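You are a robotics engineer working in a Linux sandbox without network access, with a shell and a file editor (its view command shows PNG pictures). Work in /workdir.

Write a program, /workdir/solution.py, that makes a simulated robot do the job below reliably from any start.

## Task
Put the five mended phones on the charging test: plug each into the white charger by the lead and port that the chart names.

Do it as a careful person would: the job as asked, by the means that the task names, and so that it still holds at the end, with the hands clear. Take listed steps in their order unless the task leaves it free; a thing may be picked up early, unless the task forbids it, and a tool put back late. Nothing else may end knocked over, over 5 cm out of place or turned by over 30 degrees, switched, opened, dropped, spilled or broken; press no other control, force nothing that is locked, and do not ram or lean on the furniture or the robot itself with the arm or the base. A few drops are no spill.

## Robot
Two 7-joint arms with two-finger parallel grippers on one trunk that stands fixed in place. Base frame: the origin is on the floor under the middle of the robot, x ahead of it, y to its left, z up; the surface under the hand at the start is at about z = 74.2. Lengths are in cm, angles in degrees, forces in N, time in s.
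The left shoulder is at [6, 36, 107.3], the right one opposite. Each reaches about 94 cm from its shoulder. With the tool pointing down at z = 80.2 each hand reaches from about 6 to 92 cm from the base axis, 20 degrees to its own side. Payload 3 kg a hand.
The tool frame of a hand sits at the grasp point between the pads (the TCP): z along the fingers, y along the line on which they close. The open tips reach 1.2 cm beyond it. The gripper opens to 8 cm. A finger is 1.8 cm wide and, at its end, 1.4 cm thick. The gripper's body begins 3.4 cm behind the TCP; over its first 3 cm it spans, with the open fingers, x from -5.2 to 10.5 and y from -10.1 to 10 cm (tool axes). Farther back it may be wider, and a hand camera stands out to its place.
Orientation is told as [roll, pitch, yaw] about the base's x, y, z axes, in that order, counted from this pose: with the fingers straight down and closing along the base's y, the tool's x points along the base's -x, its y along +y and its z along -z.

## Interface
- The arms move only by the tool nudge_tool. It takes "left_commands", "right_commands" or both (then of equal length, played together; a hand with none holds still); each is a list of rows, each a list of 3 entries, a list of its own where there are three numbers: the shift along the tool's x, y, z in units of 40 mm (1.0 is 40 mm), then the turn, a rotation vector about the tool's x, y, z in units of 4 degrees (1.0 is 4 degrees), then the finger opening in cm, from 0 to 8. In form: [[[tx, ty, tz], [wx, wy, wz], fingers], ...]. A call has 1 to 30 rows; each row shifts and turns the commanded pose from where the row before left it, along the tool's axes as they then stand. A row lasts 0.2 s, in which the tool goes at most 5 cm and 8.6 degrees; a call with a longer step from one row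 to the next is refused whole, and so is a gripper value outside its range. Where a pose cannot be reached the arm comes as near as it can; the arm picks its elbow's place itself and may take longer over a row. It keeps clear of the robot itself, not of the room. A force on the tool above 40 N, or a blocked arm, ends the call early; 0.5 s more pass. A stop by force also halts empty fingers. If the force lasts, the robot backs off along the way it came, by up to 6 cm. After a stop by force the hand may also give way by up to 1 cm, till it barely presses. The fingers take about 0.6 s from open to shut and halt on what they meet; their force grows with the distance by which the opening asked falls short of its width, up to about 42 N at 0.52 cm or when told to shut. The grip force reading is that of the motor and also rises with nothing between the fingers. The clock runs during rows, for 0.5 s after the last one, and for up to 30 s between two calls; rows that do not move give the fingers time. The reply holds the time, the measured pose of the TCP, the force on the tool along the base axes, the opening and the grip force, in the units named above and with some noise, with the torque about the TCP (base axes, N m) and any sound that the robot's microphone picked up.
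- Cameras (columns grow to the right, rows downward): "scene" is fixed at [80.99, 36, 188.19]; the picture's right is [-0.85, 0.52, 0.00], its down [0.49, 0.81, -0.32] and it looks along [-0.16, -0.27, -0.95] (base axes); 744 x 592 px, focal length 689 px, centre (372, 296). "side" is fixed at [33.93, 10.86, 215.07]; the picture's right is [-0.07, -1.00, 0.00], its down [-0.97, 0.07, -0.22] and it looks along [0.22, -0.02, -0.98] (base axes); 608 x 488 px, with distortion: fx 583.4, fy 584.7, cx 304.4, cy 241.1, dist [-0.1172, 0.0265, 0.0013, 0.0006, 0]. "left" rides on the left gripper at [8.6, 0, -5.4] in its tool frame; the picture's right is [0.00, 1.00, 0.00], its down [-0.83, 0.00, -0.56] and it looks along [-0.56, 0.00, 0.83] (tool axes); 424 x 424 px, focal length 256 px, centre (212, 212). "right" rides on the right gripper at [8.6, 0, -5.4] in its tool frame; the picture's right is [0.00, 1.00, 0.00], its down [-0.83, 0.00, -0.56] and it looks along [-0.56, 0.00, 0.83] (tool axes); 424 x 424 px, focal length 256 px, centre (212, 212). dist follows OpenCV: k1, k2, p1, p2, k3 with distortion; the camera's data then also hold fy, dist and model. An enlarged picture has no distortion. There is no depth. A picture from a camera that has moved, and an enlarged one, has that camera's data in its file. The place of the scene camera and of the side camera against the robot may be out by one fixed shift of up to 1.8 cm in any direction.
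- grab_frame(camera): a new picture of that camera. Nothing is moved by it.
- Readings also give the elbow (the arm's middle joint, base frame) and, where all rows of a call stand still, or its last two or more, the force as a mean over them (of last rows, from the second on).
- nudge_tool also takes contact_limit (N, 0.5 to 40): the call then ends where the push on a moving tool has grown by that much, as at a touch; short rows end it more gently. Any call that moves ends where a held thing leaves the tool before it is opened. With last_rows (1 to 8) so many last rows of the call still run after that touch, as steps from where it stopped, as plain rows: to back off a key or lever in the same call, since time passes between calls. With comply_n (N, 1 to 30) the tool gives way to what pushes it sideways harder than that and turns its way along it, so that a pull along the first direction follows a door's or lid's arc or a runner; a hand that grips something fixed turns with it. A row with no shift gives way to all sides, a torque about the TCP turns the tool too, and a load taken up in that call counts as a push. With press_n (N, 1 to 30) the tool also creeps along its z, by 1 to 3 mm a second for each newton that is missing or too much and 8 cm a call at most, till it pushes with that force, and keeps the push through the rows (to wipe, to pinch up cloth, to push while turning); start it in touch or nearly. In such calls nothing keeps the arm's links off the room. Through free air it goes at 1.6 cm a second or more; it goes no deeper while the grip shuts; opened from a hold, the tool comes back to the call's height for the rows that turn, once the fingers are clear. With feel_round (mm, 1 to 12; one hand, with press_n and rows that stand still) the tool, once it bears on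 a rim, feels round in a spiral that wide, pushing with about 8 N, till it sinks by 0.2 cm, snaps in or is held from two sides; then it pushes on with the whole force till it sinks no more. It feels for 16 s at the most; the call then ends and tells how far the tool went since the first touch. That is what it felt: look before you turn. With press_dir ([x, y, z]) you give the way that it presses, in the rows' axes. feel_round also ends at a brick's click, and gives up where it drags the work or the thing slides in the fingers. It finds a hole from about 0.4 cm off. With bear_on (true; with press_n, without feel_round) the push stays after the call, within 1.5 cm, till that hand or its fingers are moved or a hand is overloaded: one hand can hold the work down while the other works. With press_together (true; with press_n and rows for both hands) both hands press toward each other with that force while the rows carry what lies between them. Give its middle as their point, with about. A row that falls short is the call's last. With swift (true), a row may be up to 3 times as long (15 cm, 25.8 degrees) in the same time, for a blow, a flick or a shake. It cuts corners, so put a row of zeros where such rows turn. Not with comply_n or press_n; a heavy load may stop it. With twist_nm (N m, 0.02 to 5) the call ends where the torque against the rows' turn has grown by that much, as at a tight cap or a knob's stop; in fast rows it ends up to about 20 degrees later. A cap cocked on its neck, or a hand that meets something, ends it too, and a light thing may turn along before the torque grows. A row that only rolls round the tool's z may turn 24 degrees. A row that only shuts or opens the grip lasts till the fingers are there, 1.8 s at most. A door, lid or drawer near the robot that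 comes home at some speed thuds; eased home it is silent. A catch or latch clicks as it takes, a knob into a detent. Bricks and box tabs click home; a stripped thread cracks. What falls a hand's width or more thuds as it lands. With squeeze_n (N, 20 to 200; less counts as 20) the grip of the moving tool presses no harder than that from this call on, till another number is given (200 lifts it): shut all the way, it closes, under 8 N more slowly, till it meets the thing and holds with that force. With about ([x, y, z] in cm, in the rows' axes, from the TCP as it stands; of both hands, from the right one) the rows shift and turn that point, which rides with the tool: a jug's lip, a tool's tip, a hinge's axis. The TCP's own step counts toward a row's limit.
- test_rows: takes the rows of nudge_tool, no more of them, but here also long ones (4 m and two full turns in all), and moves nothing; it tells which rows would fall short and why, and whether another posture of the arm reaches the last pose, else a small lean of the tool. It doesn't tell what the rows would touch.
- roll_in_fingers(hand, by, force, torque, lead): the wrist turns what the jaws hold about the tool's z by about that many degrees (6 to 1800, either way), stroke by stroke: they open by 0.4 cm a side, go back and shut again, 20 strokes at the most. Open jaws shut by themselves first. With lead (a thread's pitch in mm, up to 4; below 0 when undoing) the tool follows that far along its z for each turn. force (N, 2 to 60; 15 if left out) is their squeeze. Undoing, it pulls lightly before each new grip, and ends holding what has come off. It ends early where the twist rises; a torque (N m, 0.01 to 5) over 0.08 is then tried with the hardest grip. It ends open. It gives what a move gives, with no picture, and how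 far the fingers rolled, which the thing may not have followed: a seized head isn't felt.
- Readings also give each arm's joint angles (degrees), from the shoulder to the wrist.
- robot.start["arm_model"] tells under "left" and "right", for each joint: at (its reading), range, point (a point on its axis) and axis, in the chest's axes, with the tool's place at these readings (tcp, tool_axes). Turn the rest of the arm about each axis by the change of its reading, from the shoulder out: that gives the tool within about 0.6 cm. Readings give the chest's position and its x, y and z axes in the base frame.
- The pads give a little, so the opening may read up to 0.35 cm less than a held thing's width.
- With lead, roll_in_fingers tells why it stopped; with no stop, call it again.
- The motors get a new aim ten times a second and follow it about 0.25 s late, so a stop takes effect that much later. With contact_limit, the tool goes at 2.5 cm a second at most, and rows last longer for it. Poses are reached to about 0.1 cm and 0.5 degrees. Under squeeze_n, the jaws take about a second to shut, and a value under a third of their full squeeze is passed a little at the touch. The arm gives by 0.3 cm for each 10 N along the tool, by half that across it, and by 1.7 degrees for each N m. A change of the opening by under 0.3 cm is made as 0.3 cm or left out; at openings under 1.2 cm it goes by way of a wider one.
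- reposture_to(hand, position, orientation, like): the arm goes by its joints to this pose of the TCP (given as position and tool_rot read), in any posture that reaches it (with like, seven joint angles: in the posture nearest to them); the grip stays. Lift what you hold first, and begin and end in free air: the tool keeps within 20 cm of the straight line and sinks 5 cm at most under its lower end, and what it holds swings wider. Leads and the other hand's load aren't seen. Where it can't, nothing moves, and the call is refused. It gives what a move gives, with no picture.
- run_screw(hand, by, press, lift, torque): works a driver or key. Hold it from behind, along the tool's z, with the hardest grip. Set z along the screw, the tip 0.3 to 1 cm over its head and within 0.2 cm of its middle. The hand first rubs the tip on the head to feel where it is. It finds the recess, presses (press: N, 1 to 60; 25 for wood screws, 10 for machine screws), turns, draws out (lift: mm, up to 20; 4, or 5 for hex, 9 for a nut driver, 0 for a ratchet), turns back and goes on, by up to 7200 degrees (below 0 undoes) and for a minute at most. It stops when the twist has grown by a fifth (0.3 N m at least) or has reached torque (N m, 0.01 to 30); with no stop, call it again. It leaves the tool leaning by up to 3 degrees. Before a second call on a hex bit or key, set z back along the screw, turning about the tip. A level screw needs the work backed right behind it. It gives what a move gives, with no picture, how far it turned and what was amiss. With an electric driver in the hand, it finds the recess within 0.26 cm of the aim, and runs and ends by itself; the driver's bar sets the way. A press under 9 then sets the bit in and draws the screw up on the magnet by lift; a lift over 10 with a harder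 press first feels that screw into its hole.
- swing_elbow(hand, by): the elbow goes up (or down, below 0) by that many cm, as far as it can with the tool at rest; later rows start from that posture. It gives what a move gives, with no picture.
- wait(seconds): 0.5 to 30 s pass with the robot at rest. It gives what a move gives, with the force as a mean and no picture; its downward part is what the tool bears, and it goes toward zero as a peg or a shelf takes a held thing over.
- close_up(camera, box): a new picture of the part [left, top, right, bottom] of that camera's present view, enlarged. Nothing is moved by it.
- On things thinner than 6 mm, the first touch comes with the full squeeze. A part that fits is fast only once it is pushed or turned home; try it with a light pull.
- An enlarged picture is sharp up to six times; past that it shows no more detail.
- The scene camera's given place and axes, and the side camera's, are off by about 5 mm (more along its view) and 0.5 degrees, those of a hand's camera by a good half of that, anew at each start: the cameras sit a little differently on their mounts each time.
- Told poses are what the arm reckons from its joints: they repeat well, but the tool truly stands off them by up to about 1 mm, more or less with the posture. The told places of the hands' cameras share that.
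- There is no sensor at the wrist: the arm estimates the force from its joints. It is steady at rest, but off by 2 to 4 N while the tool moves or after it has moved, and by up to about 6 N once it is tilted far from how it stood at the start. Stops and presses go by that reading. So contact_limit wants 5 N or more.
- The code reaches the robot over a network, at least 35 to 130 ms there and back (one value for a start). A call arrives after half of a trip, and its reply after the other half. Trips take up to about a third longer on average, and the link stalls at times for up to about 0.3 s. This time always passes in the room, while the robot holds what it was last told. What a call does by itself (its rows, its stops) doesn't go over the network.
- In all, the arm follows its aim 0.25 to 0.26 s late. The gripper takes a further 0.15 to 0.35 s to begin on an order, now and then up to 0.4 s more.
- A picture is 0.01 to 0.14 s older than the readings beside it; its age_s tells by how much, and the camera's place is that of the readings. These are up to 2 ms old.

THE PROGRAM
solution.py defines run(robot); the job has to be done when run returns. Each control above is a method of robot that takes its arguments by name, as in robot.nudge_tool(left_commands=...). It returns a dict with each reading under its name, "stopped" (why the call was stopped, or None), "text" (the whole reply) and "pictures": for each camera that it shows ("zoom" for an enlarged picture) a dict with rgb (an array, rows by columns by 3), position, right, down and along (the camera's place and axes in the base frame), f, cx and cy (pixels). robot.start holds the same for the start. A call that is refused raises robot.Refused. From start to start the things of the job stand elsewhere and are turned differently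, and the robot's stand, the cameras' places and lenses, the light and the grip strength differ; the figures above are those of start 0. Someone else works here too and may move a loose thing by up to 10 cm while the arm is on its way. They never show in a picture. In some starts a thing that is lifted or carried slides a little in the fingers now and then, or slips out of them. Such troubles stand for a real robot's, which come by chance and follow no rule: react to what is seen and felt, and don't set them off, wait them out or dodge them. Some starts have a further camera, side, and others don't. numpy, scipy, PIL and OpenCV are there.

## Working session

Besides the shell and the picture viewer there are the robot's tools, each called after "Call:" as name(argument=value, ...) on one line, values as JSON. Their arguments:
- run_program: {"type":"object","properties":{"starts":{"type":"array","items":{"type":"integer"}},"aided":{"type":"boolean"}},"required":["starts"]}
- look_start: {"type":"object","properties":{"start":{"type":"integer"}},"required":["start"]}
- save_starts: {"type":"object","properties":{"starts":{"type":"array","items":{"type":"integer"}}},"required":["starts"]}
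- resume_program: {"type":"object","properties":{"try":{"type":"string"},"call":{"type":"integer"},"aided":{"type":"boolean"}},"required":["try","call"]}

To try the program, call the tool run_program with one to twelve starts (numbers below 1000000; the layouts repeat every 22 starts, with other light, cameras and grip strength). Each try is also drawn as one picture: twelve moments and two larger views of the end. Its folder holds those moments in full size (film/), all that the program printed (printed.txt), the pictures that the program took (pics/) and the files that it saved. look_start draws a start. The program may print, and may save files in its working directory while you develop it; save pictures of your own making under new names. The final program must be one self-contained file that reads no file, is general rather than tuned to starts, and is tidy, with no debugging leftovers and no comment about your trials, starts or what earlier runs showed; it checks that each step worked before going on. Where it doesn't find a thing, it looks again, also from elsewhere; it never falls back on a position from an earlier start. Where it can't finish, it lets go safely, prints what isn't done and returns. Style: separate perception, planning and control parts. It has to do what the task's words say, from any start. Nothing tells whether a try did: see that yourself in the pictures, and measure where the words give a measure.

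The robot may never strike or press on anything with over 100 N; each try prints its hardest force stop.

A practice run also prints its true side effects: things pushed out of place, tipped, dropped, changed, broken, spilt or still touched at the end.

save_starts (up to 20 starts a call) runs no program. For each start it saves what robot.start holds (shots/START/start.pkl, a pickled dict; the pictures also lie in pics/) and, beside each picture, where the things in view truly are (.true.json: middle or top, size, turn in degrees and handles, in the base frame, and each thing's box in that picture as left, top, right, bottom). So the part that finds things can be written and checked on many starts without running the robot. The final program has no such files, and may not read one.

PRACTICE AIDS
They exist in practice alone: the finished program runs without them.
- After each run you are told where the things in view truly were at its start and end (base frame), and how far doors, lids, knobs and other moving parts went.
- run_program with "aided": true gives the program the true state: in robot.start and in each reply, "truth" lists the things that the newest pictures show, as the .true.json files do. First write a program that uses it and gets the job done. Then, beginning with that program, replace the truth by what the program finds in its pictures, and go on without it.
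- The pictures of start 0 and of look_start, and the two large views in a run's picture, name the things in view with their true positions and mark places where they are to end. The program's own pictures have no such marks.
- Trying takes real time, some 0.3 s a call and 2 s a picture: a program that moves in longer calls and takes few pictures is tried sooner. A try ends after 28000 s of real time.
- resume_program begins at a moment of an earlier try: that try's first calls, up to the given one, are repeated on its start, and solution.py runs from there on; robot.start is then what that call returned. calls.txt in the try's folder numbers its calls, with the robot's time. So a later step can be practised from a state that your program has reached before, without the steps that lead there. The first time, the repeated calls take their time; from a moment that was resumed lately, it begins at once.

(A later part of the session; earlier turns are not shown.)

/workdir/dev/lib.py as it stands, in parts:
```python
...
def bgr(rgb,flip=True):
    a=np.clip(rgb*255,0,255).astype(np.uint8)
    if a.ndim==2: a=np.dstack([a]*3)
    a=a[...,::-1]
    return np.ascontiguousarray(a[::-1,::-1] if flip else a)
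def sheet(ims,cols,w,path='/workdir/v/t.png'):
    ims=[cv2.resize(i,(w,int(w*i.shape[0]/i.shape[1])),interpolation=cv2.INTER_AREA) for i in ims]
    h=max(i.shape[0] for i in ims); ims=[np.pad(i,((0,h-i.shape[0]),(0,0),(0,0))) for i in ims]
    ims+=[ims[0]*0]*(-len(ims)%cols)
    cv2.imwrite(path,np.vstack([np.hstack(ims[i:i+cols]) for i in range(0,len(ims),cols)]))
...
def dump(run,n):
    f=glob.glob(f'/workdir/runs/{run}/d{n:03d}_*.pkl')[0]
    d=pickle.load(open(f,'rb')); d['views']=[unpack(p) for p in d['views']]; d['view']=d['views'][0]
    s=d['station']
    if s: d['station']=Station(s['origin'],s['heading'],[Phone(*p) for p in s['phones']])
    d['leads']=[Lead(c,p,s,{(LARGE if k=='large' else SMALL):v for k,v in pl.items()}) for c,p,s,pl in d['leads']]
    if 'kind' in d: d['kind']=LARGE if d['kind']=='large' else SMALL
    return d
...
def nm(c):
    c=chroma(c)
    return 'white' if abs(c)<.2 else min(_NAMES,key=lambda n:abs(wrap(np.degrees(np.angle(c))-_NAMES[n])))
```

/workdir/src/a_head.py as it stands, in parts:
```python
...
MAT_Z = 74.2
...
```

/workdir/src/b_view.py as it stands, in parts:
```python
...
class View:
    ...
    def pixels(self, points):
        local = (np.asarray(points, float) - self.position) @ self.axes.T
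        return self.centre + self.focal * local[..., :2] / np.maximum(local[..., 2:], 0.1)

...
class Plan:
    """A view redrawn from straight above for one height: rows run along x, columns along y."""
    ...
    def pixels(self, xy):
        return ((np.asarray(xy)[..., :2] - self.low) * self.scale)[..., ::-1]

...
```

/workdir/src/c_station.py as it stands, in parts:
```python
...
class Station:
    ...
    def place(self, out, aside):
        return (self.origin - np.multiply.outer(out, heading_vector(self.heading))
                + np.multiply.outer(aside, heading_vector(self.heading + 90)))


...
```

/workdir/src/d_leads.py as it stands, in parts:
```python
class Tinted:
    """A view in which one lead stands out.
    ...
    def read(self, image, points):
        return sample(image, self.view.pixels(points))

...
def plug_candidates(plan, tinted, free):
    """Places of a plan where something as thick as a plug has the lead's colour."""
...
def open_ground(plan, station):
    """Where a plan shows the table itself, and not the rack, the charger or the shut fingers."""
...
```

View /workdir/v/t.png

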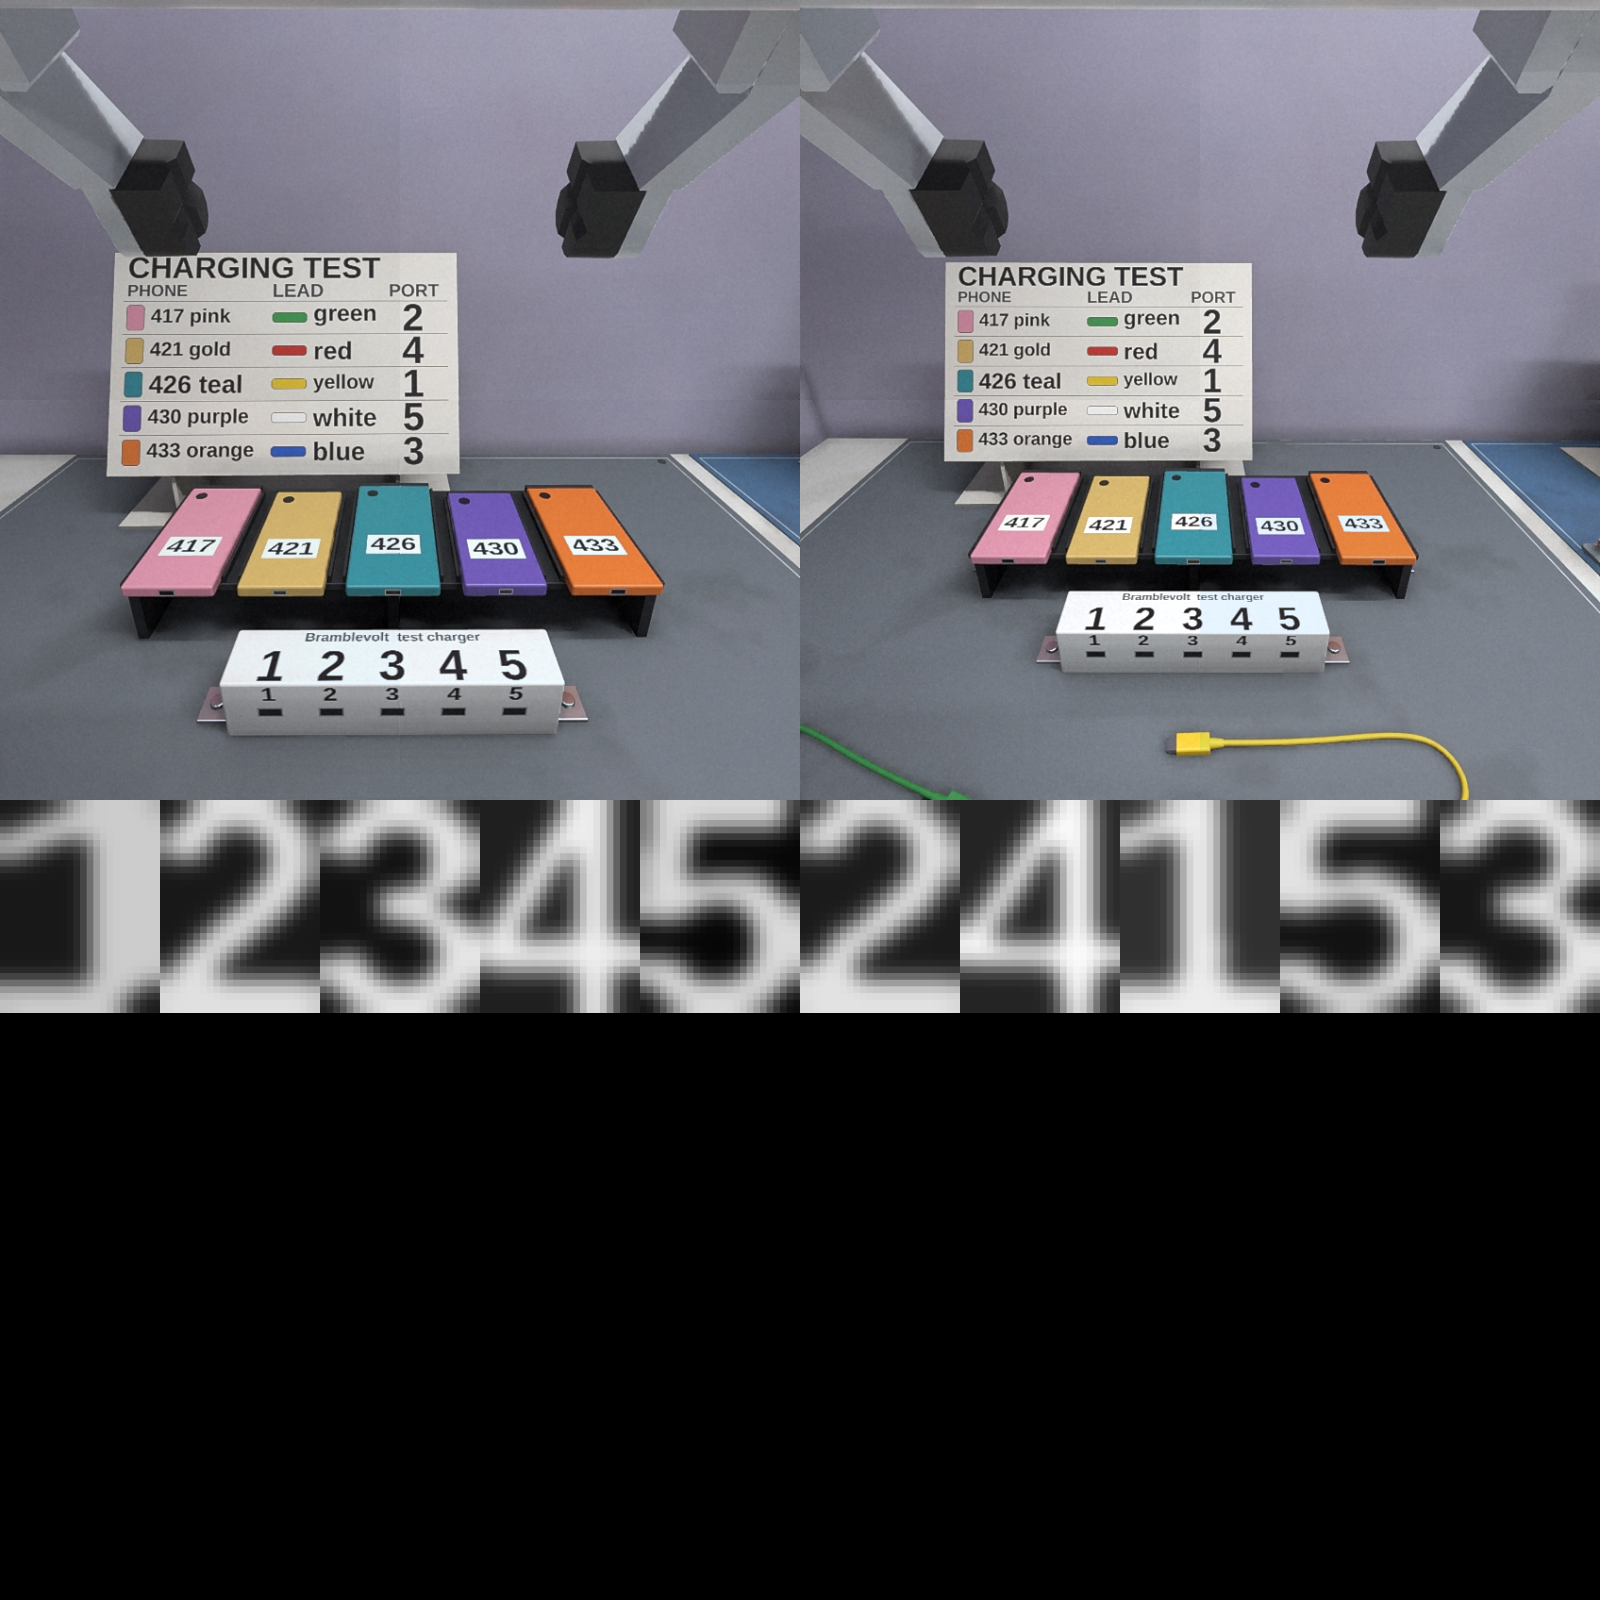

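```bash
cd /workdir; cat > dev/t5.py <<'EOF'
exec(open('/workdir/dev/lib.py').read())
ims=[]
for n in [9,15,23,77,66,76]:
    d=dump('018_start27',n); view,station=d['view'],d['station']
    corners = station.place(np.array([50, 50, -10, -10]), np.array([-42, 48, -42, 48]))
    plan = Plan(view, MAT_Z + 0.5, corners.min(axis=0), corners.max(axis=0), 10)
    free = open_ground(plan, station)
    lead=[l for l in d['leads'] if nm(l.colour)==('white' if n!=76 else 'yellow')][0]
    ti=Tinted(view,lead.colour)
    im=bgr(plan.rgb*(.5+.5*free[...,None]),False)
    for i,xy in enumerate(plug_candidates(plan,ti,free)):
        p=plan.pixels(xy).astype(int); cv2.circle(im,tuple(map(int,p)),6,(0,0,255),1)
    ims.append(np.ascontiguousarray(im[::-1,::-1]))
sheet(ims,2,900)
EOF
python dev/t5.py
```

```text
(no output)
```

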